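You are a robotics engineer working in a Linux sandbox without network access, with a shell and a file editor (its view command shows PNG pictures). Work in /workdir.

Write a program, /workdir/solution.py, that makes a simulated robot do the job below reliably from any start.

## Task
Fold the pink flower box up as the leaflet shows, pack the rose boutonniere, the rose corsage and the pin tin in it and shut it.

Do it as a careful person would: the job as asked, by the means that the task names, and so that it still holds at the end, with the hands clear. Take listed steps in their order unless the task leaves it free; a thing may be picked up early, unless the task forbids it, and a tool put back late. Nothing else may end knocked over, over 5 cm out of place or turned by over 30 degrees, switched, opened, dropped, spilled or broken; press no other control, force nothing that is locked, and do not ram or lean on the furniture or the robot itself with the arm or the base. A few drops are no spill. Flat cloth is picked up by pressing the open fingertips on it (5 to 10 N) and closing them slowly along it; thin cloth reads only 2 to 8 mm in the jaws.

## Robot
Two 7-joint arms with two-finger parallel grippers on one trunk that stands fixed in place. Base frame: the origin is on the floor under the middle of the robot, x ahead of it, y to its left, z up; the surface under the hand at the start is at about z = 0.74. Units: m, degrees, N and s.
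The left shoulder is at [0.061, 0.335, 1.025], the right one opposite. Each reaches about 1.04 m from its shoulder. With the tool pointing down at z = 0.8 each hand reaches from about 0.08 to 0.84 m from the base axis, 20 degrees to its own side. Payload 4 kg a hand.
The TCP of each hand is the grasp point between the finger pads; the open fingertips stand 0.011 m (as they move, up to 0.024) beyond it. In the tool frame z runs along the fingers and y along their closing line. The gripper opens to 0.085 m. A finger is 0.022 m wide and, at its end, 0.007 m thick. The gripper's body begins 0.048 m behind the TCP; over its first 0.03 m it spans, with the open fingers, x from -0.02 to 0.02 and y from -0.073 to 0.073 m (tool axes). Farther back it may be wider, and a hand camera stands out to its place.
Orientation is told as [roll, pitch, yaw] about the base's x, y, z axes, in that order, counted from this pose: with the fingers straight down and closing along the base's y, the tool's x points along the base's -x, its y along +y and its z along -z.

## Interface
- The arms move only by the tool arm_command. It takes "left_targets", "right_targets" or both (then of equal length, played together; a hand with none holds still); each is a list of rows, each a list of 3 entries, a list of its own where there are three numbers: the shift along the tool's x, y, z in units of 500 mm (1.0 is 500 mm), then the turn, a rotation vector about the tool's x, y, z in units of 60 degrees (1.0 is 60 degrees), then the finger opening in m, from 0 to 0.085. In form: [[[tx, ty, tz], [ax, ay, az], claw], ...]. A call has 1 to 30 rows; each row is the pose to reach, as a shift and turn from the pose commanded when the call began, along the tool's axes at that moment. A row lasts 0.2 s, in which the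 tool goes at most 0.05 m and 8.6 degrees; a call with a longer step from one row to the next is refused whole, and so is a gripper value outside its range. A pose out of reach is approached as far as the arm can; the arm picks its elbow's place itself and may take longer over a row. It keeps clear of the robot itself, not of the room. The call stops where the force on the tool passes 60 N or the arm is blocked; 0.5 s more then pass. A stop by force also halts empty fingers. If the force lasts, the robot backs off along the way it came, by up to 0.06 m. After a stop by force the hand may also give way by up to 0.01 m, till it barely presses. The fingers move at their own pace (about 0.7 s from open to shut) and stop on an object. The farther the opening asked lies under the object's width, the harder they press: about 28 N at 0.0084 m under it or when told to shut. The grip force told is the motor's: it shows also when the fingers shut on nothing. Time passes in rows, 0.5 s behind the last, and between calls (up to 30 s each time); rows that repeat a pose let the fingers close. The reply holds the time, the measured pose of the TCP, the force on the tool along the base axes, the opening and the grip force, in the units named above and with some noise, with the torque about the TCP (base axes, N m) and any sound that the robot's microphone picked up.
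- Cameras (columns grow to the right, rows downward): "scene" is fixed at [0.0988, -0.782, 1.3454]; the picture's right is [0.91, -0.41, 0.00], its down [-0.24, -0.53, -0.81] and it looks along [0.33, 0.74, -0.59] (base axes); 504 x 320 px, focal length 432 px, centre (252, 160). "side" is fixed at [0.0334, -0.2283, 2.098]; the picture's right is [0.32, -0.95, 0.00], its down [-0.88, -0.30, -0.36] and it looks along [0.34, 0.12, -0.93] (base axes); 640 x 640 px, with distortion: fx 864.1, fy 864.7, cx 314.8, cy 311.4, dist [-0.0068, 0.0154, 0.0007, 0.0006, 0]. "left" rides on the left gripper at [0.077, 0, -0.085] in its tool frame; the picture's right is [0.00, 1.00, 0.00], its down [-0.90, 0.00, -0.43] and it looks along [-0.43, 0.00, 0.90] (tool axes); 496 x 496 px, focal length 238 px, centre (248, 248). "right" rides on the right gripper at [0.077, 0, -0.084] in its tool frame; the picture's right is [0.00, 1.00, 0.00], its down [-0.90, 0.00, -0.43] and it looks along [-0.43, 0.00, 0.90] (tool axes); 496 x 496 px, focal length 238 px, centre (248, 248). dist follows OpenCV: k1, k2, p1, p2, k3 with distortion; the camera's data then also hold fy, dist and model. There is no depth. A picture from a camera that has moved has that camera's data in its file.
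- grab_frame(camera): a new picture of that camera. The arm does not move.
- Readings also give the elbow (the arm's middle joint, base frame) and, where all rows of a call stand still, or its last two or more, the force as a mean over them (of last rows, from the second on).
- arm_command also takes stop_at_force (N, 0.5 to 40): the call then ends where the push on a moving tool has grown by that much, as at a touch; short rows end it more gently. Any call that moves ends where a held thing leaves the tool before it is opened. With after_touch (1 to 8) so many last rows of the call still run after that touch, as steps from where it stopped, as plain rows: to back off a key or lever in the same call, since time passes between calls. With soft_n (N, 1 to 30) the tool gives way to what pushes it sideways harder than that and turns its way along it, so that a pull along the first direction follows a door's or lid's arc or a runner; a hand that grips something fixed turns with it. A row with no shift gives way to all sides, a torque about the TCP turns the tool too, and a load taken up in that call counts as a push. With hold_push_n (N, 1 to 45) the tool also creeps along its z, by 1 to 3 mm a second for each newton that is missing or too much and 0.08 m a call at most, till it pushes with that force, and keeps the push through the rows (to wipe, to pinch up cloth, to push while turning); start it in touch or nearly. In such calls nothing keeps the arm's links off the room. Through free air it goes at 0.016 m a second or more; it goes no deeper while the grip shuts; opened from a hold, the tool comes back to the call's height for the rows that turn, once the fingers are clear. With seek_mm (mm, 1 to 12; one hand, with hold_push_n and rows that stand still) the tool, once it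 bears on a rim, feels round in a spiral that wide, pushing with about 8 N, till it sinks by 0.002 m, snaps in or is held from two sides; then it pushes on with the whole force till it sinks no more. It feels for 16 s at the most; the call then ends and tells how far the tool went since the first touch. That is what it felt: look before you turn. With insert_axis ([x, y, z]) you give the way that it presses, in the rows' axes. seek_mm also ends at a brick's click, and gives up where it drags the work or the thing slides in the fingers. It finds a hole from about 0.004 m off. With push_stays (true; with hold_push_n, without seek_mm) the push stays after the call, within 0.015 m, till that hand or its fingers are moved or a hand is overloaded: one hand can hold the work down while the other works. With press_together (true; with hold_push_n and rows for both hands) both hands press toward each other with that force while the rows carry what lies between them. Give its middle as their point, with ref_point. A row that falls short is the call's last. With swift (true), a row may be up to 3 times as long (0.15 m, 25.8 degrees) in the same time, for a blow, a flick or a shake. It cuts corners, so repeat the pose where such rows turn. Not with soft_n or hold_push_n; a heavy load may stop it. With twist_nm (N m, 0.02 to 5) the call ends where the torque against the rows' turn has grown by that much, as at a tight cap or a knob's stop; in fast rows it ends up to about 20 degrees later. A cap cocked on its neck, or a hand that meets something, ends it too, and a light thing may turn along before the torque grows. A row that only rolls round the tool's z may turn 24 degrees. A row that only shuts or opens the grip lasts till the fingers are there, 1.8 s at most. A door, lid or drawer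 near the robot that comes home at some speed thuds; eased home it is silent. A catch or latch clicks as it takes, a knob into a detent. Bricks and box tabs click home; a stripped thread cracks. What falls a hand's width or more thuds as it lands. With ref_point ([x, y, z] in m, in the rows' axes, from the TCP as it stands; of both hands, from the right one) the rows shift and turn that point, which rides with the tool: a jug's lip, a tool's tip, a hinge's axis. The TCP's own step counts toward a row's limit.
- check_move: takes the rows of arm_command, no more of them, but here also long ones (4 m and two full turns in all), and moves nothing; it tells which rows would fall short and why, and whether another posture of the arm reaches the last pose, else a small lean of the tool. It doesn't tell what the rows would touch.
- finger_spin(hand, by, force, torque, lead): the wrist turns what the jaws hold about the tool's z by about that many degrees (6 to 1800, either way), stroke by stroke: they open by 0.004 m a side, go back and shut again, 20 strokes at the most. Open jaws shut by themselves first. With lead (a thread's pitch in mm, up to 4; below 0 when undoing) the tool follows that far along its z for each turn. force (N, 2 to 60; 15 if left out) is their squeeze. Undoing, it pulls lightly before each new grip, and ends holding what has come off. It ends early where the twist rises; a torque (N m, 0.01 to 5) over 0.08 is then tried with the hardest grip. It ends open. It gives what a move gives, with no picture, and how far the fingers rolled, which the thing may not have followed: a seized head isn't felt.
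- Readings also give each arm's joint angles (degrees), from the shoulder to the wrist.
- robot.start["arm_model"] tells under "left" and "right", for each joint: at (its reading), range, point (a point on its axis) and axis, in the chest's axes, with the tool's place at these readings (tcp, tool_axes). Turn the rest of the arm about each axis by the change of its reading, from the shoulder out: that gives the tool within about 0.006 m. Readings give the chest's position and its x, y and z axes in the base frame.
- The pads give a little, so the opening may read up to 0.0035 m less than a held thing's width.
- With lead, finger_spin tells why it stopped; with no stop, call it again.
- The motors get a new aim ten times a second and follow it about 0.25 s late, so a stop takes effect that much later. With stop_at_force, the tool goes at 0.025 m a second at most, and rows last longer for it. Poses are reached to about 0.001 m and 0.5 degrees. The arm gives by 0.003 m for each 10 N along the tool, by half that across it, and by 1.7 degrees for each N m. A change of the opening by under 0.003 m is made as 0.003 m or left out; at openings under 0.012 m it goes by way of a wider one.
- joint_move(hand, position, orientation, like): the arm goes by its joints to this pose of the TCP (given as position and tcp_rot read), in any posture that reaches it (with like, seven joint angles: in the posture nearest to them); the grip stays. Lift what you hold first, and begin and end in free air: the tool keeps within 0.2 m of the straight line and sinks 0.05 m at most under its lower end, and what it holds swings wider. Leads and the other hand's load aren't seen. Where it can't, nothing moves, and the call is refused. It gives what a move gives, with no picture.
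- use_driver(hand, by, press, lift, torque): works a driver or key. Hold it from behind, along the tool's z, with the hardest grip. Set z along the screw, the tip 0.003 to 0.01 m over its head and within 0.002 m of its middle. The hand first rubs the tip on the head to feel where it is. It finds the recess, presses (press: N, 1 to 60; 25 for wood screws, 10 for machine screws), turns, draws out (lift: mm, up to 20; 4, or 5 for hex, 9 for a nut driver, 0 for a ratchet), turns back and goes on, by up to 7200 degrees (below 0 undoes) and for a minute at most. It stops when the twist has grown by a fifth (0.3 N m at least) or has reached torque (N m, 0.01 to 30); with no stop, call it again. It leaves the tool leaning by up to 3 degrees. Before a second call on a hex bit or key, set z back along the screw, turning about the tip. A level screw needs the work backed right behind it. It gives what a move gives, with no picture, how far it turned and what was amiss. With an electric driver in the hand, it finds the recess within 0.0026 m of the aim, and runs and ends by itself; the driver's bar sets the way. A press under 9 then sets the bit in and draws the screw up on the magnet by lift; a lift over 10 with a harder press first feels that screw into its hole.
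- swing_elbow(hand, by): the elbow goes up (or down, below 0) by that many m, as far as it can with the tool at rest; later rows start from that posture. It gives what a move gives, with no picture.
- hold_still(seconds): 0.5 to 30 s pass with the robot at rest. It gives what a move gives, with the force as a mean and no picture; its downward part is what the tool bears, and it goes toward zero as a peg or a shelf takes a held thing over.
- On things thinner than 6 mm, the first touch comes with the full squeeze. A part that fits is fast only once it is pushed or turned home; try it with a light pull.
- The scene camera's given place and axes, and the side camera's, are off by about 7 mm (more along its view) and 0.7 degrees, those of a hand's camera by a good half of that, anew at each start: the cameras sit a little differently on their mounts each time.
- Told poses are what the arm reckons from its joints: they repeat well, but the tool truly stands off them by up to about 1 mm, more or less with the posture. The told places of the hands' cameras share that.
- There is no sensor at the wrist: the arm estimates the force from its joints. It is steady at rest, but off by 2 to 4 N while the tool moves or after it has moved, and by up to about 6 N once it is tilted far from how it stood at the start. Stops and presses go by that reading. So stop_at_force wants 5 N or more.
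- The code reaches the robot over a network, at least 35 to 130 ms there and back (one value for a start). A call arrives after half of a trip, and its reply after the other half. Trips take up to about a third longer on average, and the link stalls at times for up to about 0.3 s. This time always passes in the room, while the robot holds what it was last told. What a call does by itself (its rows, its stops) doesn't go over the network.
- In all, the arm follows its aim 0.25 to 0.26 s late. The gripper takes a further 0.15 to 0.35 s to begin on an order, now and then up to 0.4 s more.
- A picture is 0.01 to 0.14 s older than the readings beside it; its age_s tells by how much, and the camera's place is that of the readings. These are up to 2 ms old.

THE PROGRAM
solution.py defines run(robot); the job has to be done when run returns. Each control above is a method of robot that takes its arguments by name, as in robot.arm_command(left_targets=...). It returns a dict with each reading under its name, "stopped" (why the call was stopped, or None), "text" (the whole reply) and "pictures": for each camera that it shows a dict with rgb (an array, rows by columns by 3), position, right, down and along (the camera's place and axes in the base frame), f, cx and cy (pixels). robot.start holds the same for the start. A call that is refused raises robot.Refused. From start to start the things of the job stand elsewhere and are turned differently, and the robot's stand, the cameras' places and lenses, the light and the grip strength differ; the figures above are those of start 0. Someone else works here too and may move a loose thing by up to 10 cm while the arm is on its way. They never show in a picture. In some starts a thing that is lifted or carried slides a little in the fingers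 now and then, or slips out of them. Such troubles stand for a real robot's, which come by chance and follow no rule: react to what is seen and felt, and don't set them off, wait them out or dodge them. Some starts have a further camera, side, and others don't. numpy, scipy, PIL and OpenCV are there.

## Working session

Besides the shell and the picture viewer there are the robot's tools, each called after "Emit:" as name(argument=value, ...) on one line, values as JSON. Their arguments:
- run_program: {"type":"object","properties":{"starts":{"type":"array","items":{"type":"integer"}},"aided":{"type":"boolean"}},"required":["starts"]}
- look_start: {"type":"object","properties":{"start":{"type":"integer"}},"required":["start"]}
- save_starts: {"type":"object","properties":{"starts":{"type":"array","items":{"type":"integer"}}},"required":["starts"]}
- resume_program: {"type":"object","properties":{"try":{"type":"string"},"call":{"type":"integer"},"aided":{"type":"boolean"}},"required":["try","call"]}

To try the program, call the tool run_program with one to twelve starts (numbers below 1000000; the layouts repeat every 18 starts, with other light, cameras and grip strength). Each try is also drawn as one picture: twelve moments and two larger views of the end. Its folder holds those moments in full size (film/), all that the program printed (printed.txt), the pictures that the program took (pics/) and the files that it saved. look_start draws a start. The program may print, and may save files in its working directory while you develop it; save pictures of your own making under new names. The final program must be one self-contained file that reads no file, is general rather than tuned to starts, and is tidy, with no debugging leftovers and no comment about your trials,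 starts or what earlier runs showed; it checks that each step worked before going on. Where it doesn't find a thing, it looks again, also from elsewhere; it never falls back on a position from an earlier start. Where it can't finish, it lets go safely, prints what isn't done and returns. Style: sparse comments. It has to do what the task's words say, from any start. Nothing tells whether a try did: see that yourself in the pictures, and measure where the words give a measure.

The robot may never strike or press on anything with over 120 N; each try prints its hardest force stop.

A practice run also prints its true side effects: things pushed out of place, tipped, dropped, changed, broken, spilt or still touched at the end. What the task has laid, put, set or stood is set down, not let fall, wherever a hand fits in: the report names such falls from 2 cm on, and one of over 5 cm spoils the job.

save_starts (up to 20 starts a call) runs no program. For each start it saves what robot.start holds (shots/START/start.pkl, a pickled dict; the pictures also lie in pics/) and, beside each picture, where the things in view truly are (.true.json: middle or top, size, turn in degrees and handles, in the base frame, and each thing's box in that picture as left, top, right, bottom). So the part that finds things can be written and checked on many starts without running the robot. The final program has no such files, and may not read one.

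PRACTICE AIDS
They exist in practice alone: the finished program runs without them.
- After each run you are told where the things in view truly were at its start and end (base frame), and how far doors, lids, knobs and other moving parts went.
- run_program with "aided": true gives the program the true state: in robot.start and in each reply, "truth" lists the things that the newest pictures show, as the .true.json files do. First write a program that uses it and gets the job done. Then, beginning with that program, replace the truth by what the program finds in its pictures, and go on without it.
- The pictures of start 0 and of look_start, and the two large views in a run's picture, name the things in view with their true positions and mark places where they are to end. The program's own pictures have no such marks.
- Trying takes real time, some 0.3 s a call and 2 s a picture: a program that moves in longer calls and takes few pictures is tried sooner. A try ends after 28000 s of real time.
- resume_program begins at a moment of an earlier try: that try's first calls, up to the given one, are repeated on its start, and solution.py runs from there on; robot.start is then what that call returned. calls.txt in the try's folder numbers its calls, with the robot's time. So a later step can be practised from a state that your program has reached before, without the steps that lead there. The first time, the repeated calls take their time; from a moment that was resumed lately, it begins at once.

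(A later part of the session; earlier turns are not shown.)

Emit:
run_program(starts=[207,208,209,210,211,212,213,214,215,221,222,223], aided=false)

```text
start 207: the program ran to its end; ended at 952 s after 554 calls; force stops 0; side effects: none; picture: runs/077_start207/film.png
truly, at the start (base frame, m): pink flower box middle [0.34, -0.201, 0.741], turned -13.0 degrees; rose boutonniere middle [0.49, -0.493, 0.753], turned -27.0 degrees; pink flower box inside top [0.34, -0.2, 0.743], turned -13.0 degrees; rose corsage middle [0.322, 0.243, 0.755], turned 139.0 degrees; pin tin middle [0.587, -0.463, 0.75], turned 84.0 degrees; pink flower box right back ear middle [0.477, -0.123, 0.741], turned to 0.0 degrees (shut 90.0, open 0.0); pink flower box back wall middle [0.365, -0.094, 0.741], turned to -0.0 degrees (shut 90.0, open 0.0); pink flower box right lid wing middle [0.492, -0.012, 0.741], turned to 0.0 degrees (shut 90.0, open 0.0); pink flower box lid middle [0.39, 0.009, 0.741], turned to 0.0 degrees (shut 90.0, open 0.0); pink flower box right side middle [0.453, -0.228, 0.741], turned to -0.0 degrees (shut 90.0, open 0.0); flower box leaflet middle [0.707, -0.185, 0.873], turned -93.0 degrees; pink flower box right front ear middle [0.428, -0.333, 0.741], turned to -0.0 degrees (shut 90.0, open 0.0); pink flower box inner wall middle [0.3, -0.372, 0.741], turned to -0.0 degrees (shut 90.0, open 0.0); pink flower box left back ear middle [0.252, -0.07, 0.741], turned to 0.0 degrees (shut 90.0, open 0.0); pink flower box lid flap middle [0.413, 0.107, 0.741], turned to 0.0 degrees (shut 90.0, open 0.0); pink flower box wall top middle [0.307, -0.341, 0.741], turned to -0.0 degrees (shut 90.0, open 0.0)
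truly, at the end (base frame, m): pink flower box middle [0.402, -0.09, 0.741], turned -7.0 degrees; rose boutonniere middle [0.421, -0.09, 0.756], turned -7.0 degrees; pink flower box inside top [0.402, -0.088, 0.743], turned -7.0 degrees; rose corsage middle [0.398, -0.131, 0.758], turned -2.0 degrees; pin tin middle [0.41, -0.041, 0.753], turned -156.0 degrees; pink flower box wall top middle [0.392, -0.167, 0.8], turned to 82.0 degrees (shut 90.0, open 0.0); pink flower box right front ear middle [0.449, -0.175, 0.771], turned to 89.6 degrees (shut 90.0, open 0.0); pink flower box front wall middle [0.392, -0.171, 0.771], turned to 89.6 degrees (shut 90.0, open 0.0); pink flower box lid flap middle [0.393, -0.159, 0.776], turned to 87.9 degrees (shut 90.0, open 0.0); pink flower box inner wall middle [0.393, -0.164, 0.772], turned to 97.2 degrees (shut 90.0, open 0.0); pink flower box back wall middle [0.413, -0.008, 0.771], turned to 87.8 degrees (shut 90.0, open 0.0); pink flower box left back ear middle [0.355, -0.004, 0.771], turned to 89.5 degrees (shut 90.0, open 0.0); pink flower box left front ear middle [0.335, -0.16, 0.771], turned to 89.6 degrees (shut 90.0, open 0.0); pink flower box right back ear middle [0.469, -0.019, 0.771], turned to 89.5 degrees (shut 90.0, open 0.0)
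truly, parts that move: pink flower box right back ear turns from 90 (shut) to 0 (open) degrees: 0 at the start, -69.5 to 145.2 on the way, 89.5 at the end; pink flower box back wall turns from 90 (shut) to 0 (open) degrees: -0 at the start, -0 to 90.4 on the way, 87.8 at the end; pink flower box right lid wing turns from 90 (shut) to 0 (open) degrees: 0 at the start, 0 to 154.5 on the way, 90.9 at the end; pink flower box lid turns from 90 (shut) to 0 (open) degrees: 0 at the start, -0.4 to 91.8 on the way, 91.8 at the end; pink flower box right side turns from 90 (shut) to 0 (open) degrees: -0 at the start, -0 to 158.4 on the way, 89.7 at the end; pink flower box right front ear turns from 90 (shut) to 0 (open) degrees: -0 at the start, -69.5 to 144.5 on the way, 89.6 at the end; pink flower box inner wall turns from 90 (shut) to 0 (open) degrees: -0 at the start, -0 to 109 on the way, 97.2 at the end; pink flower box left back ear turns from 90 (shut) to 0 (open) degrees: 0 at the start, -75.5 to 145.2 on the way, 89.5 at the end
#453    items
#492    items
#528    items
#554    items
#554 The box is folded, packed and shut.

start 208: the program ran to its end; ended at 772 s after 426 calls; force stops 0; side effects: none; picture: runs/077_start208/film.png
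truly, at the start (base frame, m): pink flower box middle [0.511, -0.169, 0.741], turned -22.0 degrees; rose boutonniere middle [0.711, -0.424, 0.753], turned 2.0 degrees; pink flower box inside top [0.512, -0.168, 0.743], turned -22.0 degrees; rose corsage middle [0.557, 0.231, 0.755], turned 80.0 degrees; pin tin middle [0.562, -0.546, 0.75], turned -27.0 degrees; pink flower box left lid wing middle [0.494, 0.073, 0.741], turned to 0.0 degrees (shut 90.0, open 0.0); pink flower box inner wall middle [0.447, -0.332, 0.741], turned to -0.0 degrees (shut 90.0, open 0.0); pink flower box left back ear middle [0.443, -0.027, 0.741], turned to 0.0 degrees (shut 90.0, open 0.0); pink flower box wall top middle [0.458, -0.302, 0.741], turned to -0.0 degrees (shut 90.0, open 0.0); pink flower box right front ear middle [0.579, -0.312, 0.741], turned to -0.0 degrees (shut 90.0, open 0.0); pink flower box front wall middle [0.47, -0.272, 0.741], turned to -0.0 degrees (shut 90.0, open 0.0); pink flower box lid middle [0.59, 0.032, 0.741], turned to 0.0 degrees (shut 90.0, open 0.0); pink flower box back wall middle [0.552, -0.066, 0.741], turned to -0.0 degrees (shut 90.0, open 0.0); pink flower box lid flap middle [0.627, 0.126, 0.741], turned to 0.0 degrees (shut 90.0, open 0.0); pink flower box left side middle [0.403, -0.127, 0.741], turned to -0.0 degrees (shut 90.0, open 0.0); pink flower box left front ear middle [0.364, -0.227, 0.741], turned to -0.0 degrees (shut 90.0, open 0.0)
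truly, at the end (base frame, m): pink flower box middle [0.456, -0.131, 0.789], turned 5.0 degrees; rose boutonniere middle [0.711, -0.424, 0.753], turned 2.0 degrees; pink flower box inside top [0.456, -0.128, 0.789], turned 5.0 degrees; rose corsage middle [0.557, 0.231, 0.755], turned 80.0 degrees; pin tin middle [0.562, -0.546, 0.75], turned -27.0 degrees; pink flower box wall top middle [0.459, -0.16, 0.882], turned to 82.0 degrees (shut 90.0, open 0.0); pink flower box left front ear middle [0.403, -0.183, 0.858], turned to 89.6 degrees (shut 90.0, open 0.0); pink flower box front wall middle [0.461, -0.18, 0.86], turned to 89.6 degrees (shut 90.0, open 0.0); pink flower box inner wall middle [0.46, -0.174, 0.857], turned to 97.2 degrees (shut 90.0, open 0.0); pink flower box right front ear middle [0.518, -0.172, 0.858], turned to 89.6 degrees (shut 90.0, open 0.0); pink flower box lid flap middle [0.428, 0.166, 0.755], turned to 33.5 degrees (shut 90.0, open 0.0); pink flower box right lid wing middle [0.517, 0.081, 0.765], turned to 94.2 degrees (shut 90.0, open 0.0); pink flower box left lid wing middle [0.356, 0.066, 0.765], turned to 90.9 degrees (shut 90.0, open 0.0); pink flower box lid middle [0.437, 0.07, 0.742], turned to -2.0 degrees (shut 90.0, open 0.0); pink flower box left side middle [0.368, -0.122, 0.813], turned to 89.8 degrees (shut 90.0, open 0.0); pink flower box right side middle [0.541, -0.106, 0.813], turned to 89.3 degrees (shut 90.0, open 0.0)
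truly, parts that move: pink flower box left lid wing turns from 90 (shut) to 0 (open) degrees: 0 at the start, -0.5 to 153.9 on the way, 90.9 at the end; pink flower box inner wall turns from 90 (shut) to 0 (open) degrees: -0 at the start, -0 to 99 on the way, 97.2 at the end; pink flower box left back ear turns from 90 (shut) to 0 (open) degrees: 0 at the start, -74.7 to 146.4 on the way, 85.8 at the end; pink flower box wall top turns from 90 (shut) to 0 (open) degrees: -0 at the start, -0 to 98.2 on the way, 82 at the end; pink flower box right front ear turns from 90 (shut) to 0 (open) degrees: -0 at the start, -70 to 145.3 on the way, 89.6 at the end; pink flower box front wall turns from 90 (shut) to 0 (open) degrees: -0 at the start, -0 to 90.4 on the way, 89.6 at the end; pink flower box lid turns from 90 (shut) to 0 (open) degrees: 0 at the start, -2.1 to 0.1 on the way, -2 at the end; pink flower box back wall turns from 90 (shut) to 0 (open) degrees: -0 at the start, -0 to 38 on the way, 36.9 at the end
#364 Trouble in standing the box on its floor: the tray doesn't stand on its floor
#385 Trouble in standing the box on its floor: the tray doesn't stand on its floor
#405 Trouble in standing the box on its floor: the tray doesn't stand on its floor
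#426 Trouble in standing the box on its floor: the tray doesn't stand on its floor
#426 Not done: standing the box on its floor, packing the rose boutonniere, packing the rose corsage, packing the pin tin, shutting the

start 209: the program ran to its end; ended at 921 s after 549 calls; force stops 0; side effects: none; picture: runs/077_start209/film.png
truly, at the start (base frame, m): pink flower box middle [0.562, -0.049, 0.741], turned 9.0 degrees; rose boutonniere middle [0.561, -0.289, 0.753], turned -17.0 degrees; pink flower box inside top [0.562, -0.047, 0.743], turned 9.0 degrees; rose corsage middle [0.566, 0.363, 0.755], turned 153.0 degrees; pin tin middle [0.578, -0.418, 0.75], turned 82.0 degrees; pink flower box back wall middle [0.545, 0.061, 0.741], turned to -0.0 degrees (shut 90.0, open 0.0); pink flower box lid middle [0.53, 0.165, 0.741], turned to 0.0 degrees (shut 90.0, open 0.0); pink flower box left lid wing middle [0.426, 0.152, 0.741], turned to 0.0 degrees (shut 90.0, open 0.0); pink flower box left back ear middle [0.432, 0.04, 0.741], turned to 0.0 degrees (shut 90.0, open 0.0); pink flower box right lid wing middle [0.632, 0.184, 0.741], turned to 0.0 degrees (shut 90.0, open 0.0); pink flower box right back ear middle [0.66, 0.075, 0.741], turned to 0.0 degrees (shut 90.0, open 0.0); pink flower box lid flap middle [0.514, 0.265, 0.741], turned to 0.0 degrees (shut 90.0, open 0.0); pink flower box left front ear middle [0.464, -0.173, 0.741], turned to -0.0 degrees (shut 90.0, open 0.0); pink flower box left side middle [0.448, -0.066, 0.741], turned to -0.0 degrees (shut 90.0, open 0.0); pink flower box right side middle [0.677, -0.031, 0.741], turned to -0.0 degrees (shut 90.0, open 0.0); pink flower box inner wall middle [0.589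, -0.222, 0.741], turned to -0.0 degrees (shut 90.0, open 0.0)
truly, at the end (base frame, m): pink flower box middle [0.454, -0.06, 0.741], turned -2.0 degrees; rose boutonniere middle [0.473, -0.058, 0.756], turned -2.0 degrees; pink flower box inside top [0.454, -0.058, 0.743], turned -2.0 degrees; rose corsage middle [0.45, -0.097, 0.758], turned 3.0 degrees; pin tin middle [0.455, -0.007, 0.753], turned -157.0 degrees; pink flower box wall top middle [0.452, -0.138, 0.8], turned to 81.8 degrees (shut 90.0, open 0.0); pink flower box front wall middle [0.451, -0.142, 0.771], turned to 89.6 degrees (shut 90.0, open 0.0); pink flower box back wall middle [0.457, 0.023, 0.771], turned to 87.8 degrees (shut 90.0, open 0.0); pink flower box left back ear middle [0.4, 0.021, 0.771], turned to 89.5 degrees (shut 90.0, open 0.0); pink flower box lid flap middle [0.452, -0.13, 0.776], turned to 88.0 degrees (shut 90.0, open 0.0); pink flower box left front ear middle [0.394, -0.136, 0.771], turned to 89.6 degrees (shut 90.0, open 0.0); pink flower box inner wall middle [0.452, -0.134, 0.772], turned to 97.4 degrees (shut 90.0, open 0.0); pink flower box right front ear middle [0.509, -0.14, 0.771], turned to 89.6 degrees (shut 90.0, open 0.0); pink flower box right back ear middle [0.514, 0.017, 0.771], turned to 89.5 degrees (shut 90.0, open 0.0); pink flower box lid middle [0.455, -0.053, 0.8], turned to 91.8 degrees (shut 90.0, open 0.0)
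truly, parts that move: pink flower box back wall turns from 90 (shut) to 0 (open) degrees: -0 at the start, -0 to 90.4 on the way, 87.8 at the end; pink flower box lid turns from 90 (shut) to 0 (open) degrees: 0 at the start, -0.5 to 91.8 on the way, 91.8 at the end; pink flower box left lid wing turns from 90 (shut) to 0 (open) degrees: 0 at the start, 0 to 155.5 on the way, 91.5 at the end; pink flower box left back ear turns from 90 (shut) to 0 (open) degrees: 0 at the start, -74.6 to 145 on the way, 89.5 at the end; pink flower box right lid wing turns from 90 (shut) to 0 (open) degrees: 0 at the start, 0 to 155.4 on the way, 91.4 at the end; pink flower box right back ear turns from 90 (shut) to 0 (open) degrees: 0 at the start, -68 to 144.4 on the way, 89.5 at the end; pink flower box lid flap turns from 90 (shut) to 0 (open) degrees: 0 at the start, 0 to 117.7 on the way, 88 at the end; pink flower box left front ear turns from 90 (shut) to 0 (open) degrees: -0 at the start, -74.6 to 144.3 on the way, 89.6 at the end
#453    items
#488    items
#524    items
#549    items
#549 The box is folded, packed and shut.

start 210: the program ran to its end; ended at 991 s after 567 calls; force stops 0; side effects: none; picture: runs/077_start210/film.png
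truly, at the start (base frame, m): pink flower box middle [0.418, 0.051, 0.741], turned 161.0 degrees; rose boutonniere middle [0.586, -0.239, 0.753], turned -26.0 degrees; pink flower box inside top [0.417, 0.049, 0.743], turned 161.0 degrees; rose corsage middle [0.457, 0.427, 0.755], turned -67.0 degrees; pin tin middle [0.352, -0.442, 0.75], turned -124.0 degrees; pink flower box front wall middle [0.454, 0.155, 0.741], turned to -0.0 degrees (shut 90.0, open 0.0); pink flower box left lid wing middle [0.444, -0.191, 0.741], turned to 0.0 degrees (shut 90.0, open 0.0); pink flower box wall top middle [0.465, 0.186, 0.741], turned to -0.0 degrees (shut 90.0, open 0.0); pink flower box inner wall middle [0.475, 0.216, 0.741], turned to -0.0 degrees (shut 90.0, open 0.0); pink flower box left front ear middle [0.562, 0.114, 0.741], turned to -0.0 degrees (shut 90.0, open 0.0); pink flower box right front ear middle [0.344, 0.19, 0.741], turned to -0.0 degrees (shut 90.0, open 0.0); pink flower box left side middle [0.527, 0.013, 0.741], turned to -0.0 degrees (shut 90.0, open 0.0); pink flower box right side middle [0.308, 0.089, 0.741], turned to -0.0 degrees (shut 90.0, open 0.0); pink flower box left back ear middle [0.491, -0.089, 0.741], turned to 0.0 degrees (shut 90.0, open 0.0); pink flower box lid middle [0.346, -0.153, 0.741], turned to 0.0 degrees (shut 90.0, open 0.0); pink flower box lid flap middle [0.313, -0.249, 0.741], turned to 0.0 degrees (shut 90.0, open 0.0)
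truly, at the end (base frame, m): pink flower box middle [0.433, 0.073, 0.741], turned 171.0 degrees; rose boutonniere middle [0.449, 0.068, 0.756], turned -8.0 degrees; pink flower box inside top [0.433, 0.071, 0.743], turned 171.0 degrees; rose corsage middle [0.44, 0.11, 0.758], turned 176.0 degrees; pin tin middle [0.425, 0.026, 0.753], turned -1.0 degrees; pink flower box wall top middle [0.445, 0.151, 0.8], turned to 82.1 degrees (shut 90.0, open 0.0); pink flower box right front ear middle [0.389, 0.159, 0.77], turned to 89.6 degrees (shut 90.0, open 0.0); pink flower box back wall middle [0.421, -0.009, 0.771], turned to 87.8 degrees (shut 90.0, open 0.0); pink flower box front wall middle [0.446, 0.154, 0.771], turned to 89.6 degrees (shut 90.0, open 0.0); pink flower box left back ear middle [0.478, -0.013, 0.771], turned to 89.5 degrees (shut 90.0, open 0.0); pink flower box lid flap middle [0.444, 0.143, 0.776], turned to 88.0 degrees (shut 90.0, open 0.0); pink flower box inner wall middle [0.445, 0.147, 0.772], turned to 97.2 degrees (shut 90.0, open 0.0); pink flower box right back ear middle [0.365, 0.004, 0.77], turned to 89.5 degrees (shut 90.0, open 0.0); pink flower box left front ear middle [0.502, 0.142, 0.771], turned to 89.6 degrees (shut 90.0, open 0.0); pink flower box lid middle [0.432, 0.066, 0.8], turned to 91.8 degrees (shut 90.0, open 0.0)
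truly, parts that move: pink flower box front wall turns from 90 (shut) to 0 (open) degrees: -0 at the start, -0 to 90.5 on the way, 89.6 at the end; pink flower box left lid wing turns from 90 (shut) to 0 (open) degrees: 0 at the start, 0 to 157.6 on the way, 92.4 at the end; pink flower box wall top turns from 90 (shut) to 0 (open) degrees: -0 at the start, -0 to 97.9 on the way, 82.1 at the end; pink flower box inner wall turns from 90 (shut) to 0 (open) degrees: -0 at the start, -0 to 103.9 on the way, 97.2 at the end; pink flower box left front ear turns from 90 (shut) to 0 (open) degrees: -0 at the start, -68.4 to 145.8 on the way, 89.6 at the end; pink flower box right front ear turns from 90 (shut) to 0 (open) degrees: -0 at the start, -75.2 to 144.8 on the way, 89.6 at the end; pink flower box left side turns from 90 (shut) to 0 (open) degrees: -0 at the start, -0 to 158 on the way, 89.3 at the end; pink flower box right side turns from 90 (shut) to 0 (open) degrees: -0 at the start, -0 to 160.1 on the way, 90 at the end
#471    items
#506    items
#542    items
#567    items
#567 The box is folded, packed and shut.

start 211: the program ran to its end; ended at 948 s after 545 calls; force stops 0; side effects: none; picture: runs/077_start211/film.png
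truly, at the start (base frame, m): pink flower box middle [0.437, -0.072, 0.741], turned 8.0 degrees; rose boutonniere middle [0.556, -0.389, 0.753], turned -29.0 degrees; pink flower box inside top [0.436, -0.071, 0.743], turned 8.0 degrees; rose corsage middle [0.459, 0.351, 0.755], turned -93.0 degrees; pin tin middle [0.297, -0.38, 0.75], turned 111.0 degrees; pink flower box right lid wing middle [0.509, 0.16, 0.741], turned to 0.0 degrees (shut 90.0, open 0.0); pink flower box right back ear middle [0.536, 0.05, 0.741], turned to 0.0 degrees (shut 90.0, open 0.0); pink flower box lid middle [0.406, 0.142, 0.741], turned to 0.0 degrees (shut 90.0, open 0.0); pink flower box back wall middle [0.421, 0.037, 0.741], turned to -0.0 degrees (shut 90.0, open 0.0); pink flower box inner wall middle [0.461, -0.246, 0.741], turned to -0.0 degrees (shut 90.0, open 0.0); pink flower box wall top middle [0.457, -0.214, 0.741], turned to -0.0 degrees (shut 90.0, open 0.0); pink flower box lid flap middle [0.392, 0.242, 0.741], turned to 0.0 degrees (shut 90.0, open 0.0); pink flower box front wall middle [0.452, -0.182, 0.741], turned to -0.0 degrees (shut 90.0, open 0.0); pink flower box right side middle [0.551, -0.056, 0.741], turned to -0.0 degrees (shut 90.0, open 0.0); pink flower box left front ear middle [0.337, -0.195, 0.741], turned to -0.0 degrees (shut 90.0, open 0.0); pink flower box right front ear middle [0.566, -0.163, 0.741], turned to -0.0 degrees (shut 90.0, open 0.0)
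truly, at the end (base frame, m): pink flower box middle [0.434, -0.074, 0.741], turned 3.0 degrees; rose boutonniere middle [0.45, -0.071, 0.756], turned 4.0 degrees; pink flower box inside top [0.434, -0.072, 0.743], turned 3.0 degrees; rose corsage middle [0.435, -0.113, 0.758], turned -173.0 degrees; pin tin middle [0.432, -0.022, 0.753], turned -131.0 degrees; pink flower box wall top middle [0.438, -0.152, 0.8], turned to 81.0 degrees (shut 90.0, open 0.0); pink flower box front wall middle [0.438, -0.156, 0.771], turned to 89.6 degrees (shut 90.0, open 0.0); pink flower box left front ear middle [0.381, -0.156, 0.771], turned to 89.6 degrees (shut 90.0, open 0.0); pink flower box back wall middle [0.429, 0.009, 0.771], turned to 87.8 degrees (shut 90.0, open 0.0); pink flower box lid flap middle [0.438, -0.144, 0.776], turned to 88.0 degrees (shut 90.0, open 0.0); pink flower box inner wall middle [0.438, -0.149, 0.772], turned to 98.2 degrees (shut 90.0, open 0.0); pink flower box right back ear middle [0.486, 0.008, 0.771], turned to 89.5 degrees (shut 90.0, open 0.0); pink flower box left back ear middle [0.372, 0.001, 0.771], turned to 89.5 degrees (shut 90.0, open 0.0); pink flower box right front ear middle [0.496, -0.149, 0.771], turned to 89.6 degrees (shut 90.0, open 0.0); pink flower box lid middle [0.433, -0.067, 0.8], turned to 91.8 degrees (shut 90.0, open 0.0)
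truly, parts that move: pink flower box right lid wing turns from 90 (shut) to 0 (open) degrees: 0 at the start, 0 to 156.6 on the way, 92.2 at the end; pink flower box right back ear turns from 90 (shut) to 0 (open) degrees: 0 at the start, -69.1 to 144 on the way, 89.5 at the end; pink flower box lid turns from 90 (shut) to 0 (open) degrees: 0 at the start, -0.4 to 91.8 on the way, 91.8 at the end; pink flower box back wall turns from 90 (shut) to 0 (open) degrees: -0 at the start, -0 to 90.4 on the way, 87.8 at the end; pink flower box inner wall turns from 90 (shut) to 0 (open) degrees: -0 at the start, -0 to 109.3 on the way, 98.2 at the end; pink flower box wall top turns from 90 (shut) to 0 (open) degrees: -0 at the start, -0 to 98.2 on the way, 81 at the end; pink flower box lid flap turns from 90 (shut) to 0 (open) degrees: 0 at the start, 0 to 119.7 on the way, 88 at the end; pink flower box front wall turns from 90 (shut) to 0 (open) degrees: -0 at the start, -0 to 90.5 on the way, 89.6 at the end
#338 Trouble in packing the rose boutonniere: the rose boutonniere isn't where it was
#446    items
#481    items
#520    items
#545    items
#545 The box is folded, packed and shut.

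start 212: the program ran to its end; ended at 713 s after 401 calls; force stops 0; side effects: none; picture: runs/077_start212/film.png
truly, at the start (base frame, m): pink flower box middle [0.579, -0.064, 0.741], turned 23.0 degrees; rose boutonniere middle [0.45, -0.332, 0.753], turned -33.0 degrees; pink flower box inside top [0.578, -0.063, 0.743], turned 23.0 degrees; rose corsage middle [0.554, 0.435, 0.755], turned 76.0 degrees; pin tin middle [0.627, -0.435, 0.75], turned -116.0 degrees; pink flower box left front ear middle [0.515, -0.209, 0.741], turned to -0.0 degrees (shut 90.0, open 0.0); pink flower box left lid wing middle [0.395, 0.096, 0.741], turned to 0.0 degrees (shut 90.0, open 0.0); pink flower box lid middle [0.493, 0.134, 0.741], turned to 0.0 degrees (shut 90.0, open 0.0); pink flower box left back ear middle [0.43, -0.011, 0.741], turned to 0.0 degrees (shut 90.0, open 0.0); pink flower box back wall middle [0.534, 0.037, 0.741], turned to -0.0 degrees (shut 90.0, open 0.0); pink flower box left side middle [0.472, -0.11, 0.741], turned to -0.0 degrees (shut 90.0, open 0.0); pink flower box inner wall middle [0.648, -0.225, 0.741], turned to -0.0 degrees (shut 90.0, open 0.0); pink flower box wall top middle [0.635, -0.196, 0.741], turned to -0.0 degrees (shut 90.0, open 0.0); pink flower box front wall middle [0.623, -0.166, 0.741], turned to -0.0 degrees (shut 90.0, open 0.0); pink flower box lid flap middle [0.452, 0.227, 0.741], turned to 0.0 degrees (shut 90.0, open 0.0); pink flower box right lid wing middle [0.587, 0.179, 0.741], turned to 0.0 degrees (shut 90.0, open 0.0)
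truly, at the end (base frame, m): pink flower box middle [0.454, -0.082, 0.789], turned -2.0 degrees; rose boutonniere middle [0.45, -0.332, 0.753], turned -33.0 degrees; pink flower box inside top [0.454, -0.08, 0.789], turned -2.0 degrees; rose corsage middle [0.554, 0.435, 0.755], turned 76.0 degrees; pin tin middle [0.627, -0.435, 0.75], turned -116.0 degrees; pink flower box lid flap middle [0.465, 0.215, 0.756], turned to 35.6 degrees (shut 90.0, open 0.0); pink flower box front wall middle [0.452, -0.132, 0.861], turned to 89.6 degrees (shut 90.0, open 0.0); pink flower box wall top middle [0.453, -0.112, 0.882], turned to 82.6 degrees (shut 90.0, open 0.0); pink flower box left lid wing middle [0.381, 0.125, 0.765], turned to 93.5 degrees (shut 90.0, open 0.0); pink flower box left front ear middle [0.395, -0.127, 0.858], turned to 89.6 degrees (shut 90.0, open 0.0); pink flower box inner wall middle [0.453, -0.125, 0.857], turned to 96.6 degrees (shut 90.0, open 0.0); pink flower box right front ear middle [0.51, -0.131, 0.859], turned to 89.6 degrees (shut 90.0, open 0.0); pink flower box right lid wing middle [0.543, 0.119, 0.765], turned to 92.6 degrees (shut 90.0, open 0.0); pink flower box lid middle [0.462, 0.119, 0.742], turned to -2.2 degrees (shut 90.0, open 0.0); pink flower box left back ear middle [0.4, 0.002, 0.766], turned to 86.1 degrees (shut 90.0, open 0.0); pink flower box left side middle [0.368, -0.062, 0.813], turned to 90.0 degrees (shut 90.0, open 0.0)
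truly, parts that move: pink flower box left front ear turns from 90 (shut) to 0 (open) degrees: -0 at the start, -73.8 to 148 on the way, 89.6 at the end; pink flower box left lid wing turns from 90 (shut) to 0 (open) degrees: 0 at the start, 0 to 158.2 on the way, 93.5 at the end; pink flower box lid turns from 90 (shut) to 0 (open) degrees: 0 at the start, -2.2 to 0.1 on the way, -2.2 at the end; pink flower box left back ear turns from 90 (shut) to 0 (open) degrees: 0 at the start, -73.8 to 146.5 on the way, 86.1 at the end; pink flower box back wall turns from 90 (shut) to 0 (open) degrees: -0 at the start, -0 to 38.5 on the way, 37.3 at the end; pink flower box left side turns from 90 (shut) to 0 (open) degrees: -0 at the start, -0 to 159.7 on the way, 90 at the end; pink flower box inner wall turns from 90 (shut) to 0 (open) degrees: -0 at the start, -0 to 102.3 on the way, 96.6 at the end; pink flower box wall top turns from 90 (shut) to 0 (open) degrees: -0 at the start, -0 to 97.9 on the way, 82.6 at the end
#340 Trouble in standing the box on its floor: the tray doesn't stand on its floor
#360 Trouble in standing the box on its floor: the tray doesn't stand on its floor
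#381 Trouble in standing the box on its floor: the tray doesn't stand on its floor
#401 Trouble in standing the box on its floor: the tray doesn't stand on its floor
#401 Not done: standing the box on its floor, packing the rose boutonniere, packing the rose corsage, packing the pin tin, shutting the

start 213: the program ran to its end; ended at 994 s after 570 calls; force stops 0; side effects: none; picture: runs/077_start213/film.png
truly, at the start (base frame, m): pink flower box middle [0.567, -0.056, 0.741], turned 18.0 degrees; rose boutonniere middle [0.559, -0.302, 0.753], turned -5.0 degrees; pink flower box inside top [0.567, -0.054, 0.743], turned 18.0 degrees; rose corsage middle [0.78, 0.219, 0.755], turned 145.0 degrees; pin tin middle [0.452, -0.349, 0.75], turned 57.0 degrees; pink flower box left front ear middle [0.491, -0.194, 0.741], turned to -0.0 degrees (shut 90.0, open 0.0); pink flower box inner wall middle [0.622, -0.222, 0.741], turned to -0.0 degrees (shut 90.0, open 0.0); pink flower box wall top middle [0.612, -0.192, 0.741], turned to -0.0 degrees (shut 90.0, open 0.0); pink flower box front wall middle [0.602, -0.161, 0.741], turned to -0.0 degrees (shut 90.0, open 0.0); pink flower box left lid wing middle [0.399, 0.12, 0.741], turned to 0.0 degrees (shut 90.0, open 0.0); pink flower box lid middle [0.499, 0.15, 0.741], turned to 0.0 degrees (shut 90.0, open 0.0); pink flower box left back ear middle [0.424, 0.01, 0.741], turned to 0.0 degrees (shut 90.0, open 0.0); pink flower box back wall middle [0.532, 0.05, 0.741], turned to -0.0 degrees (shut 90.0, open 0.0); pink flower box left side middle [0.457, -0.092, 0.741], turned to -0.0 degrees (shut 90.0, open 0.0); pink flower box lid flap middle [0.468, 0.245, 0.741], turned to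 0.0 degrees (shut 90.0, open 0.0); pink flower box right lid wing middle [0.597, 0.186, 0.741], turned to 0.0 degrees (shut 90.0, open 0.0)
truly, at the end (base frame, m): pink flower box middle [0.456, -0.062, 0.741], turned -1.0 degrees; rose boutonniere middle [0.473, -0.06, 0.756], turned -1.0 degrees; pink flower box inside top [0.457, -0.06, 0.743], turned -1.0 degrees; rose corsage middle [0.457, -0.1, 0.758], turned -178.0 degrees; pin tin middle [0.457, -0.01, 0.753], turned 177.0 degrees; pink flower box wall top middle [0.455, -0.14, 0.8], turned to 81.6 degrees (shut 90.0, open 0.0); pink flower box front wall middle [0.455, -0.143, 0.771], turned to 89.6 degrees (shut 90.0, open 0.0); pink flower box left front ear middle [0.398, -0.139, 0.771], turned to 89.6 degrees (shut 90.0, open 0.0); pink flower box lid flap middle [0.455, -0.132, 0.776], turned to 88.0 degrees (shut 90.0, open 0.0); pink flower box back wall middle [0.458, 0.021, 0.771], turned to 87.8 degrees (shut 90.0, open 0.0); pink flower box left back ear middle [0.401, 0.018, 0.771], turned to 89.5 degrees (shut 90.0, open 0.0); pink flower box inner wall middle [0.455, -0.136, 0.772], turned to 97.6 degrees (shut 90.0, open 0.0); pink flower box right front ear middle [0.512, -0.141, 0.771], turned to 89.6 degrees (shut 90.0, open 0.0); pink flower box right back ear middle [0.515, 0.016, 0.771], turned to 89.5 degrees (shut 90.0, open 0.0)
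truly, parts that move: pink flower box left front ear turns from 90 (shut) to 0 (open) degrees: -0 at the start, -74.2 to 145.1 on the way, 89.6 at the end; pink flower box inner wall turns from 90 (shut) to 0 (open) degrees: -0 at the start, -0.6 to 108.9 on the way, 97.6 at the end; pink flower box wall top turns from 90 (shut) to 0 (open) degrees: -0 at the start, -0 to 97.6 on the way, 81.6 at the end; pink flower box front wall turns from 90 (shut) to 0 (open) degrees: -0 at the start, -0.1 to 90.4 on the way, 89.6 at the end; pink flower box left lid wing turns from 90 (shut) to 0 (open) degrees: 0 at the start, 0 to 157.5 on the way, 92.6 at the end; pink flower box lid turns from 90 (shut) to 0 (open) degrees: 0 at the start, -0.6 to 91.8 on the way, 91.8 at the end; pink flower box left back ear turns from 90 (shut) to 0 (open) degrees: 0 at the start, -74.2 to 144.5 on the way, 89.5 at the end; pink flower box back wall turns from 90 (shut) to 0 (open) degrees: -0 at the start, -0.1 to 90.4 on the way, 87.8 at the end
#454    items
#466 Trouble in packing the rose corsage: the rose corsage has been moved
#510    items
#545    items
#570    items
#570 The box is folded, packed and shut.

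start 214: the program ran to its end; ended at 943 s after 548 calls; force stops 0; side effects: none; picture: runs/077_start214/film.png
truly, at the start (base frame, m): pink flower box middle [0.527, 0.233, 0.741], turned 153.0 degrees; rose boutonniere middle [0.594, -0.199, 0.753], turned 19.0 degrees; pink flower box inside top [0.527, 0.232, 0.743], turned 153.0 degrees; rose corsage middle [0.446, 0.52, 0.755], turned -28.0 degrees; pin tin middle [0.499, -0.212, 0.75], turned 31.0 degrees; pink flower box inner wall middle [0.606, 0.39, 0.741], turned to -0.0 degrees (shut 90.0, open 0.0); pink flower box wall top middle [0.592, 0.361, 0.741], turned to -0.0 degrees (shut 90.0, open 0.0); pink flower box front wall middle [0.577, 0.332, 0.741], turned to -0.0 degrees (shut 90.0, open 0.0); pink flower box right front ear middle [0.473, 0.382, 0.741], turned to -0.0 degrees (shut 90.0, open 0.0); pink flower box right side middle [0.424, 0.286, 0.741], turned to -0.0 degrees (shut 90.0, open 0.0); pink flower box left front ear middle [0.679, 0.277, 0.741], turned to -0.0 degrees (shut 90.0, open 0.0); pink flower box lid flap middle [0.384, -0.05, 0.741], turned to 0.0 degrees (shut 90.0, open 0.0); pink flower box left side middle [0.631, 0.181, 0.741], turned to -0.0 degrees (shut 90.0, open 0.0); pink flower box left lid wing middle [0.521, -0.01, 0.741], turned to 0.0 degrees (shut 90.0, open 0.0); pink flower box lid middle [0.43, 0.04, 0.741], turned to 0.0 degrees (shut 90.0, open 0.0); pink flower box right back ear middle [0.376, 0.19, 0.741], turned to 0.0 degrees (shut 90.0, open 0.0)
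truly, at the end (base frame, m): pink flower box middle [0.479, 0.181, 0.741], turned 167.0 degrees; rose boutonniere middle [0.497, 0.174, 0.756], turned -12.0 degrees; pink flower box inside top [0.479, 0.179, 0.743], turned 167.0 degrees; rose corsage middle [0.489, 0.218, 0.758], turned 171.0 degrees; pin tin middle [0.469, 0.134, 0.753], turned 151.0 degrees; pink flower box wall top middle [0.496, 0.258, 0.8], turned to 81.2 degrees (shut 90.0, open 0.0); pink flower box lid flap middle [0.494, 0.249, 0.776], turned to 88.0 degrees (shut 90.0, open 0.0); pink flower box front wall middle [0.497, 0.261, 0.771], turned to 89.6 degrees (shut 90.0, open 0.0); pink flower box inner wall middle [0.495, 0.254, 0.772], turned to 98.0 degrees (shut 90.0, open 0.0); pink flower box lid middle [0.478, 0.174, 0.8], turned to 91.8 degrees (shut 90.0, open 0.0); pink flower box right lid wing middle [0.399, 0.195, 0.778], turned to 92.2 degrees (shut 90.0, open 0.0); pink flower box right side middle [0.395, 0.2, 0.771], turned to 89.6 degrees (shut 90.0, open 0.0); pink flower box left front ear middle [0.552, 0.245, 0.771], turned to 89.6 degrees (shut 90.0, open 0.0); pink flower box left lid wing middle [0.558, 0.16, 0.778], turned to 91.5 degrees (shut 90.0, open 0.0); pink flower box left side middle [0.564, 0.162, 0.771], turned to 89.3 degrees (shut 90.0, open 0.0); pink flower box right back ear middle [0.406, 0.117, 0.771], turned to 89.5 degrees (shut 90.0, open 0.0)
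truly, parts that move: pink flower box inner wall turns from 90 (shut) to 0 (open) degrees: -0 at the start, -0 to 109.4 on the way, 98 at the end; pink flower box wall top turns from 90 (shut) to 0 (open) degrees: -0 at the start, -0 to 98.2 on the way, 81.2 at the end; pink flower box front wall turns from 90 (shut) to 0 (open) degrees: -0 at the start, -0 to 90.5 on the way, 89.6 at the end; pink flower box right front ear turns from 90 (shut) to 0 (open) degrees: -0 at the start, -73.9 to 145.4 on the way, 89.6 at the end; pink flower box right side turns from 90 (shut) to 0 (open) degrees: -0 at the start, -0 to 159.7 on the way, 89.6 at the end; pink flower box left front ear turns from 90 (shut) to 0 (open) degrees: -0 at the start, -68.3 to 144.1 on the way, 89.6 at the end; pink flower box lid flap turns from 90 (shut) to 0 (open) degrees: 0 at the start, 0 to 120.1 on the way, 88 at the end; pink flower box left side turns from 90 (shut) to 0 (open) degrees: -0 at the start, -0 to 158 on the way, 89.3 at the end
#452    items
#487    items
#522    items
#548    items
#548 The box is folded, packed and shut.

start 215: the program ran to its end; ended at 954 s after 552 calls; force stops 0; side effects: none; picture: runs/077_start215/film.png
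truly, at the start (base frame, m): pink flower box middle [0.61, 0.078, 0.741], turned -174.0 degrees; rose boutonniere middle [0.724, -0.297, 0.753], turned -3.0 degrees; pink flower box inside top [0.61, 0.077, 0.743], turned -174.0 degrees; rose corsage middle [0.718, 0.47, 0.755], turned -47.0 degrees; pin tin middle [0.8, -0.382, 0.75], turned 141.0 degrees; pink flower box right front ear middle [0.484, 0.174, 0.741], turned to -0.0 degrees (shut 90.0, open 0.0); pink flower box right side middle [0.495, 0.066, 0.741], turned to -0.0 degrees (shut 90.0, open 0.0); pink flower box front wall middle [0.598, 0.189, 0.741], turned to -0.0 degrees (shut 90.0, open 0.0); pink flower box wall top middle [0.595, 0.221, 0.741], turned to -0.0 degrees (shut 90.0, open 0.0); pink flower box inner wall middle [0.592, 0.252, 0.741], turned to -0.0 degrees (shut 90.0, open 0.0); pink flower box right back ear middle [0.506, -0.041, 0.741], turned to 0.0 degrees (shut 90.0, open 0.0); pink flower box back wall middle [0.621, -0.032, 0.741], turned to -0.0 degrees (shut 90.0, open 0.0); pink flower box left front ear middle [0.714, 0.197, 0.741], turned to -0.0 degrees (shut 90.0, open 0.0); pink flower box left side middle [0.725, 0.09, 0.741], turned to -0.0 degrees (shut 90.0, open 0.0)
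truly, at the end (base frame, m): pink flower box middle [0.503, 0.066, 0.741], turned -179.0 degrees; rose boutonniere middle [0.519, 0.063, 0.756], turned 2.0 degrees; pink flower box inside top [0.503, 0.064, 0.743], turned -179.0 degrees; rose corsage middle [0.501, 0.103, 0.758], turned -173.0 degrees; pin tin middle [0.503, 0.016, 0.753], turned -69.0 degrees; pink flower box wall top middle [0.501, 0.144, 0.8], turned to 81.1 degrees (shut 90.0, open 0.0); pink flower box right front ear middle [0.443, 0.143, 0.771], turned to 89.6 degrees (shut 90.0, open 0.0); pink flower box right back ear middle [0.447, -0.014, 0.771], turned to 89.5 degrees (shut 90.0, open 0.0); pink flower box front wall middle [0.5, 0.148, 0.771], turned to 89.6 degrees (shut 90.0, open 0.0); pink flower box lid flap middle [0.501, 0.136, 0.776], turned to 88.0 degrees (shut 90.0, open 0.0); pink flower box inner wall middle [0.501, 0.141, 0.772], turned to 98.1 degrees (shut 90.0, open 0.0); pink flower box back wall middle [0.505, -0.017, 0.771], turned to 87.8 degrees (shut 90.0, open 0.0); pink flower box left front ear middle [0.558, 0.146, 0.771], turned to 89.6 degrees (shut 90.0, open 0.0); pink flower box left back ear middle [0.562, -0.011, 0.771], turned to 89.5 degrees (shut 90.0, open 0.0)
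truly, parts that move: pink flower box right front ear turns from 90 (shut) to 0 (open) degrees: -0 at the start, -74.4 to 144.1 on the way, 89.6 at the end; pink flower box right side turns from 90 (shut) to 0 (open) degrees: -0 at the start, -0 to 159.9 on the way, 89.8 at the end; pink flower box front wall turns from 90 (shut) to 0 (open) degrees: -0 at the start, -0 to 90.5 on the way, 89.6 at the end; pink flower box wall top turns from 90 (shut) to 0 (open) degrees: -0 at the start, -0 to 98.1 on the way, 81.1 at the end; pink flower box inner wall turns from 90 (shut) to 0 (open) degrees: -0 at the start, -0 to 109.7 on the way, 98.1 at the end; pink flower box right back ear turns from 90 (shut) to 0 (open) degrees: 0 at the start, -74.3 to 145.2 on the way, 89.5 at the end; pink flower box back wall turns from 90 (shut) to 0 (open) degrees: -0 at the start, -0 to 90.4 on the way, 87.8 at the end; pink flower box left front ear turns from 90 (shut) to 0 (open) degrees: -0 at the start, -67.3 to 143.8 on the way, 89.6 at the end
#455    items
#491    items
#527    items
#552    items
#552 The box is folded, packed and shut.

start 221: the program ran to its end; ended at 942 s after 544 calls; force stops 0; side effects: none; picture: runs/077_start221/film.png
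truly, at the start (base frame, m): pink flower box middle [0.374, 0.155, 0.741], turned -166.0 degrees; rose boutonniere middle [0.636, -0.195, 0.753], turned -22.0 degrees; pink flower box inside top [0.374, 0.154, 0.743], turned -166.0 degrees; rose corsage middle [0.452, 0.417, 0.755], turned 20.0 degrees; pin tin middle [0.405, -0.307, 0.75], turned -27.0 degrees; pink flower box lid flap middle [0.451, -0.152, 0.741], turned to 0.0 degrees (shut 90.0, open 0.0); pink flower box left lid wing middle [0.528, -0.033, 0.741], turned to 0.0 degrees (shut 90.0, open 0.0); pink flower box lid middle [0.426, -0.055, 0.741], turned to 0.0 degrees (shut 90.0, open 0.0); pink flower box left side middle [0.486, 0.183, 0.741], turned to -0.0 degrees (shut 90.0, open 0.0); pink flower box left back ear middle [0.512, 0.079, 0.741], turned to 0.0 degrees (shut 90.0, open 0.0); pink flower box right lid wing middle [0.326, -0.083, 0.741], turned to 0.0 degrees (shut 90.0, open 0.0); pink flower box left front ear middle [0.46, 0.288, 0.741], turned to -0.0 degrees (shut 90.0, open 0.0); pink flower box back wall middle [0.401, 0.048, 0.741], turned to -0.0 degrees (shut 90.0, open 0.0); flower box leaflet middle [0.75, 0.205, 0.873], turned -102.0 degrees; pink flower box front wall middle [0.347, 0.263, 0.741], turned to -0.0 degrees (shut 90.0, open 0.0); pink flower box wall top middle [0.339, 0.294, 0.741], turned to -0.0 degrees (shut 90.0, open 0.0)
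truly, at the end (base frame, m): pink flower box middle [0.4, 0.085, 0.741], turned 170.0 degrees; rose boutonniere middle [0.42, 0.08, 0.756], turned -10.0 degrees; pink flower box inside top [0.4, 0.084, 0.743], turned 170.0 degrees; rose corsage middle [0.407, 0.122, 0.758], turned -5.0 degrees; pin tin middle [0.393, 0.04, 0.753], turned 93.0 degrees; pink flower box wall top middle [0.414, 0.163, 0.8], turned to 82.3 degrees (shut 90.0, open 0.0); pink flower box front wall middle [0.414, 0.166, 0.771], turned to 89.6 degrees (shut 90.0, open 0.0); pink flower box right front ear middle [0.358, 0.173, 0.771], turned to 89.6 degrees (shut 90.0, open 0.0); pink flower box lid flap middle [0.412, 0.155, 0.776], turned to 87.9 degrees (shut 90.0, open 0.0); pink flower box inner wall middle [0.413, 0.159, 0.772], turned to 96.9 degrees (shut 90.0, open 0.0); pink flower box left back ear middle [0.443, -0.002, 0.771], turned to 89.5 degrees (shut 90.0, open 0.0); pink flower box back wall middle [0.386, 0.004, 0.771], turned to 87.8 degrees (shut 90.0, open 0.0); pink flower box left front ear middle [0.47, 0.153, 0.771], turned to 89.6 degrees (shut 90.0, open 0.0); pink flower box right back ear middle [0.33, 0.018, 0.771], turned to 89.5 degrees (shut 90.0, open 0.0)
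truly, parts that move: pink flower box lid flap turns from 90 (shut) to 0 (open) degrees: 0 at the start, 0 to 117.5 on the way, 87.9 at the end; pink flower box left lid wing turns from 90 (shut) to 0 (open) degrees: 0 at the start, 0 to 155.8 on the way, 91.7 at the end; pink flower box lid turns from 90 (shut) to 0 (open) degrees: 0 at the start, -0.4 to 91.8 on the way, 91.8 at the end; pink flower box left side turns from 90 (shut) to 0 (open) degrees: -0 at the start, -0 to 158.6 on the way, 89.3 at the end; pink flower box left back ear turns from 90 (shut) to 0 (open) degrees: 0 at the start, -70.3 to 141.8 on the way, 89.5 at the end; pink flower box right lid wing turns from 90 (shut) to 0 (open) degrees: 0 at the start, 0 to 159.3 on the way, 93.8 at the end; pink flower box left front ear turns from 90 (shut) to 0 (open) degrees: -0 at the start, -70.4 to 145 on the way, 89.6 at the end; pink flower box back wall turns from 90 (shut) to 0 (open) degrees: -0 at the start, -0 to 90.4 on the way, 87.8 at the end
#443    items
#479    items
#518    items
#544    items
#544 The box is folded, packed and shut.

start 222: the program ran to its end; ended at 993 s after 574 calls; force stops 0; side effects: none; picture: runs/077_start222/film.png
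truly, at the start (base frame, m): pink flower box middle [0.377, -0.125, 0.741], turned 19.0 degrees; rose boutonniere middle [0.381, -0.398, 0.753], turned -16.0 degrees; pink flower box inside top [0.377, -0.123, 0.743], turned 19.0 degrees; rose corsage middle [0.657, 0.313, 0.755], turned 104.0 degrees; pin tin middle [0.47, -0.344, 0.75], turned 8.0 degrees; pink flower box inner wall middle [0.433, -0.29, 0.741], turned to -0.0 degrees (shut 90.0, open 0.0); pink flower box wall top middle [0.423, -0.26, 0.741], turned to -0.0 degrees (shut 90.0, open 0.0); pink flower box front wall middle [0.412, -0.23, 0.741], turned to -0.0 degrees (shut 90.0, open 0.0); pink flower box right front ear middle [0.521, -0.19, 0.741], turned to -0.0 degrees (shut 90.0, open 0.0); pink flower box right lid wing middle [0.406, 0.117, 0.741], turned to 0.0 degrees (shut 90.0, open 0.0); pink flower box right back ear middle [0.452, 0.014, 0.741], turned to 0.0 degrees (shut 90.0, open 0.0); pink flower box lid middle [0.308, 0.08, 0.741], turned to -0.0 degrees (shut 90.0, open 0.0); pink flower box left front ear middle [0.302, -0.263, 0.741], turned to -0.0 degrees (shut 90.0, open 0.0); pink flower box back wall middle [0.342, -0.02, 0.741], turned to -0.0 degrees (shut 90.0, open 0.0); pink flower box right side middle [0.487, -0.088, 0.741], turned to -0.0 degrees (shut 90.0, open 0.0); pink flower box lid flap middle [0.276, 0.176, 0.741], turned to 0.0 degrees (shut 90.0, open 0.0)
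truly, at the end (base frame, m): pink flower box middle [0.378, -0.025, 0.741], turned -5.0 degrees; rose boutonniere middle [0.397, -0.025, 0.756], turned -5.0 degrees; pink flower box inside top [0.378, -0.023, 0.743], turned -5.0 degrees; rose corsage middle [0.374, -0.064, 0.758], turned 1.0 degrees; pin tin middle [0.382, 0.027, 0.753], turned 129.0 degrees; pink flower box wall top middle [0.371, -0.103, 0.8], turned to 81.3 degrees (shut 90.0, open 0.0); pink flower box right front ear middle [0.428, -0.108, 0.771], turned to 89.6 degrees (shut 90.0, open 0.0); pink flower box front wall middle [0.371, -0.106, 0.771], turned to 89.6 degrees (shut 90.0, open 0.0); pink flower box back wall middle [0.385, 0.058, 0.771], turned to 87.8 degrees (shut 90.0, open 0.0); pink flower box lid flap middle [0.372, -0.095, 0.776], turned to 88.0 degrees (shut 90.0, open 0.0); pink flower box inner wall middle [0.371, -0.099, 0.772], turned to 97.9 degrees (shut 90.0, open 0.0); pink flower box right back ear middle [0.442, 0.048, 0.771], turned to 89.5 degrees (shut 90.0, open 0.0); pink flower box left back ear middle [0.328, 0.059, 0.771], turned to 89.5 degrees (shut 90.0, open 0.0); pink flower box left front ear middle [0.314, -0.098, 0.771], turned to 89.6 degrees (shut 90.0, open 0.0)
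truly, parts that move: pink flower box inner wall turns from 90 (shut) to 0 (open) degrees: -0 at the start, -0 to 109.2 on the way, 97.9 at the end; pink flower box wall top turns from 90 (shut) to 0 (open) degrees: -0 at the start, -0 to 98.2 on the way, 81.3 at the end; pink flower box front wall turns from 90 (shut) to 0 (open) degrees: -0 at the start, -0 to 90.5 on the way, 89.6 at the end; pink flower box right front ear turns from 90 (shut) to 0 (open) degrees: -0 at the start, -70.3 to 144.2 on the way, 89.6 at the end; pink flower box right lid wing turns from 90 (shut) to 0 (open) degrees: 0 at the start, 0 to 156.2 on the way, 91.6 at the end; pink flower box right back ear turns from 90 (shut) to 0 (open) degrees: 0 at the start, -70.2 to 143.2 on the way, 89.5 at the end; pink flower box lid turns from 90 (shut) to 0 (open) degrees: -0 at the start, -0.3 to 91.8 on the way, 91.8 at the end; pink flower box left front ear turns from 90 (shut) to 0 (open) degrees: -0 at the start, -74.7 to 147.7 on the way, 89.6 at the end
#477    items
#513    items
#548    items
#574    items
#574 The box is folded, packed and shut.

start 223: the program ran to its end; ended at 921 s after 542 calls; force stops 0; side effects: none; picture: runs/077_start223/film.png
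truly, at the start (base frame, m): pink flower box middle [0.395, -0.09, 0.741], turned -32.0 degrees; rose boutonniere middle [0.52, -0.277, 0.753], turned -27.0 degrees; pink flower box inside top [0.396, -0.089, 0.743], turned -32.0 degrees; rose corsage middle [0.495, 0.359, 0.755], turned 99.0 degrees; pin tin middle [0.37, -0.368, 0.75], turned -1.0 degrees; pink flower box lid middle [0.509, 0.093, 0.741], turned to 0.0 degrees (shut 90.0, open 0.0); pink flower box lid flap middle [0.563, 0.178, 0.741], turned to 0.0 degrees (shut 90.0, open 0.0); pink flower box right lid wing middle [0.6, 0.04, 0.741], turned to 0.0 degrees (shut 90.0, open 0.0); pink flower box left lid wing middle [0.423, 0.151, 0.741], turned to 0.0 degrees (shut 90.0, open 0.0); pink flower box back wall middle [0.453, 0.004, 0.741], turned to -0.0 degrees (shut 90.0, open 0.0); pink flower box right back ear middle [0.55, -0.06, 0.741], turned to 0.0 degrees (shut 90.0, open 0.0); pink flower box left back ear middle [0.354, 0.062, 0.741], turned to 0.0 degrees (shut 90.0, open 0.0); flower box leaflet middle [0.761, -0.108, 0.873], turned -107.0 degrees; pink flower box right front ear middle [0.435, -0.243, 0.741], turned to -0.0 degrees (shut 90.0, open 0.0); pink flower box right side middle [0.493, -0.152, 0.741], turned to -0.0 degrees (shut 90.0, open 0.0); pink flower box left side middle [0.297, -0.029, 0.741], turned to -0.0 degrees (shut 90.0, open 0.0)
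truly, at the end (base frame, m): pink flower box middle [0.425, -0.039, 0.741], turned -1.0 degrees; rose boutonniere middle [0.443, -0.035, 0.756], turned 0.0 degrees; pink flower box inside top [0.425, -0.037, 0.743], turned -1.0 degrees; rose corsage middle [0.424, -0.079, 0.758], turned 4.0 degrees; pin tin middle [0.425, 0.014, 0.753], turned 118.0 degrees; pink flower box wall top middle [0.425, -0.118, 0.8], turned to 81.9 degrees (shut 90.0, open 0.0); pink flower box front wall middle [0.425, -0.121, 0.771], turned to 89.6 degrees (shut 90.0, open 0.0); pink flower box back wall middle [0.426, 0.044, 0.771], turned to 87.8 degrees (shut 90.0, open 0.0); pink flower box lid flap middle [0.425, -0.109, 0.776], turned to 88.0 degrees (shut 90.0, open 0.0); pink flower box inner wall middle [0.425, -0.114, 0.772], turned to 97.3 degrees (shut 90.0, open 0.0); pink flower box left front ear middle [0.367, -0.117, 0.771], turned to 89.6 degrees (shut 90.0, open 0.0); pink flower box right front ear middle [0.482, -0.118, 0.771], turned to 89.6 degrees (shut 90.0, open 0.0); pink flower box left back ear middle [0.369, 0.04, 0.771], turned to 89.5 degrees (shut 90.0, open 0.0); pink flower box right back ear middle [0.483, 0.039, 0.771], turned to 89.5 degrees (shut 90.0, open 0.0); pink flower box lid middle [0.425, -0.032, 0.8], turned to 91.8 degrees (shut 90.0, open 0.0)
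truly, parts that move: pink flower box lid turns from 90 (shut) to 0 (open) degrees: 0 at the start, -0.4 to 91.8 on the way, 91.8 at the end; pink flower box lid flap turns from 90 (shut) to 0 (open) degrees: 0 at the start, 0 to 118.3 on the way, 88 at the end; pink flower box right lid wing turns from 90 (shut) to 0 (open) degrees: 0 at the start, 0 to 154.7 on the way, 91 at the end; pink flower box left lid wing turns from 90 (shut) to 0 (open) degrees: 0 at the start, 0 to 153.9 on the way, 90.5 at the end; pink flower box back wall turns from 90 (shut) to 0 (open) degrees: -0 at the start, -0 to 90.4 on the way, 87.8 at the end; pink flower box right back ear turns from 90 (shut) to 0 (open) degrees: 0 at the start, -68 to 147.2 on the way, 89.5 at the end; pink flower box left back ear turns from 90 (shut) to 0 (open) degrees: 0 at the start, -73.3 to 143.2 on the way, 89.5 at the end; pink flower box right front ear turns from 90 (shut) to 0 (open) degrees: -0 at the start, -68.1 to 143.9 on the way, 89.6 at the end
#442    items
#477    items
#516    items
#542    items
#542 The box is folded, packed and shut.
```

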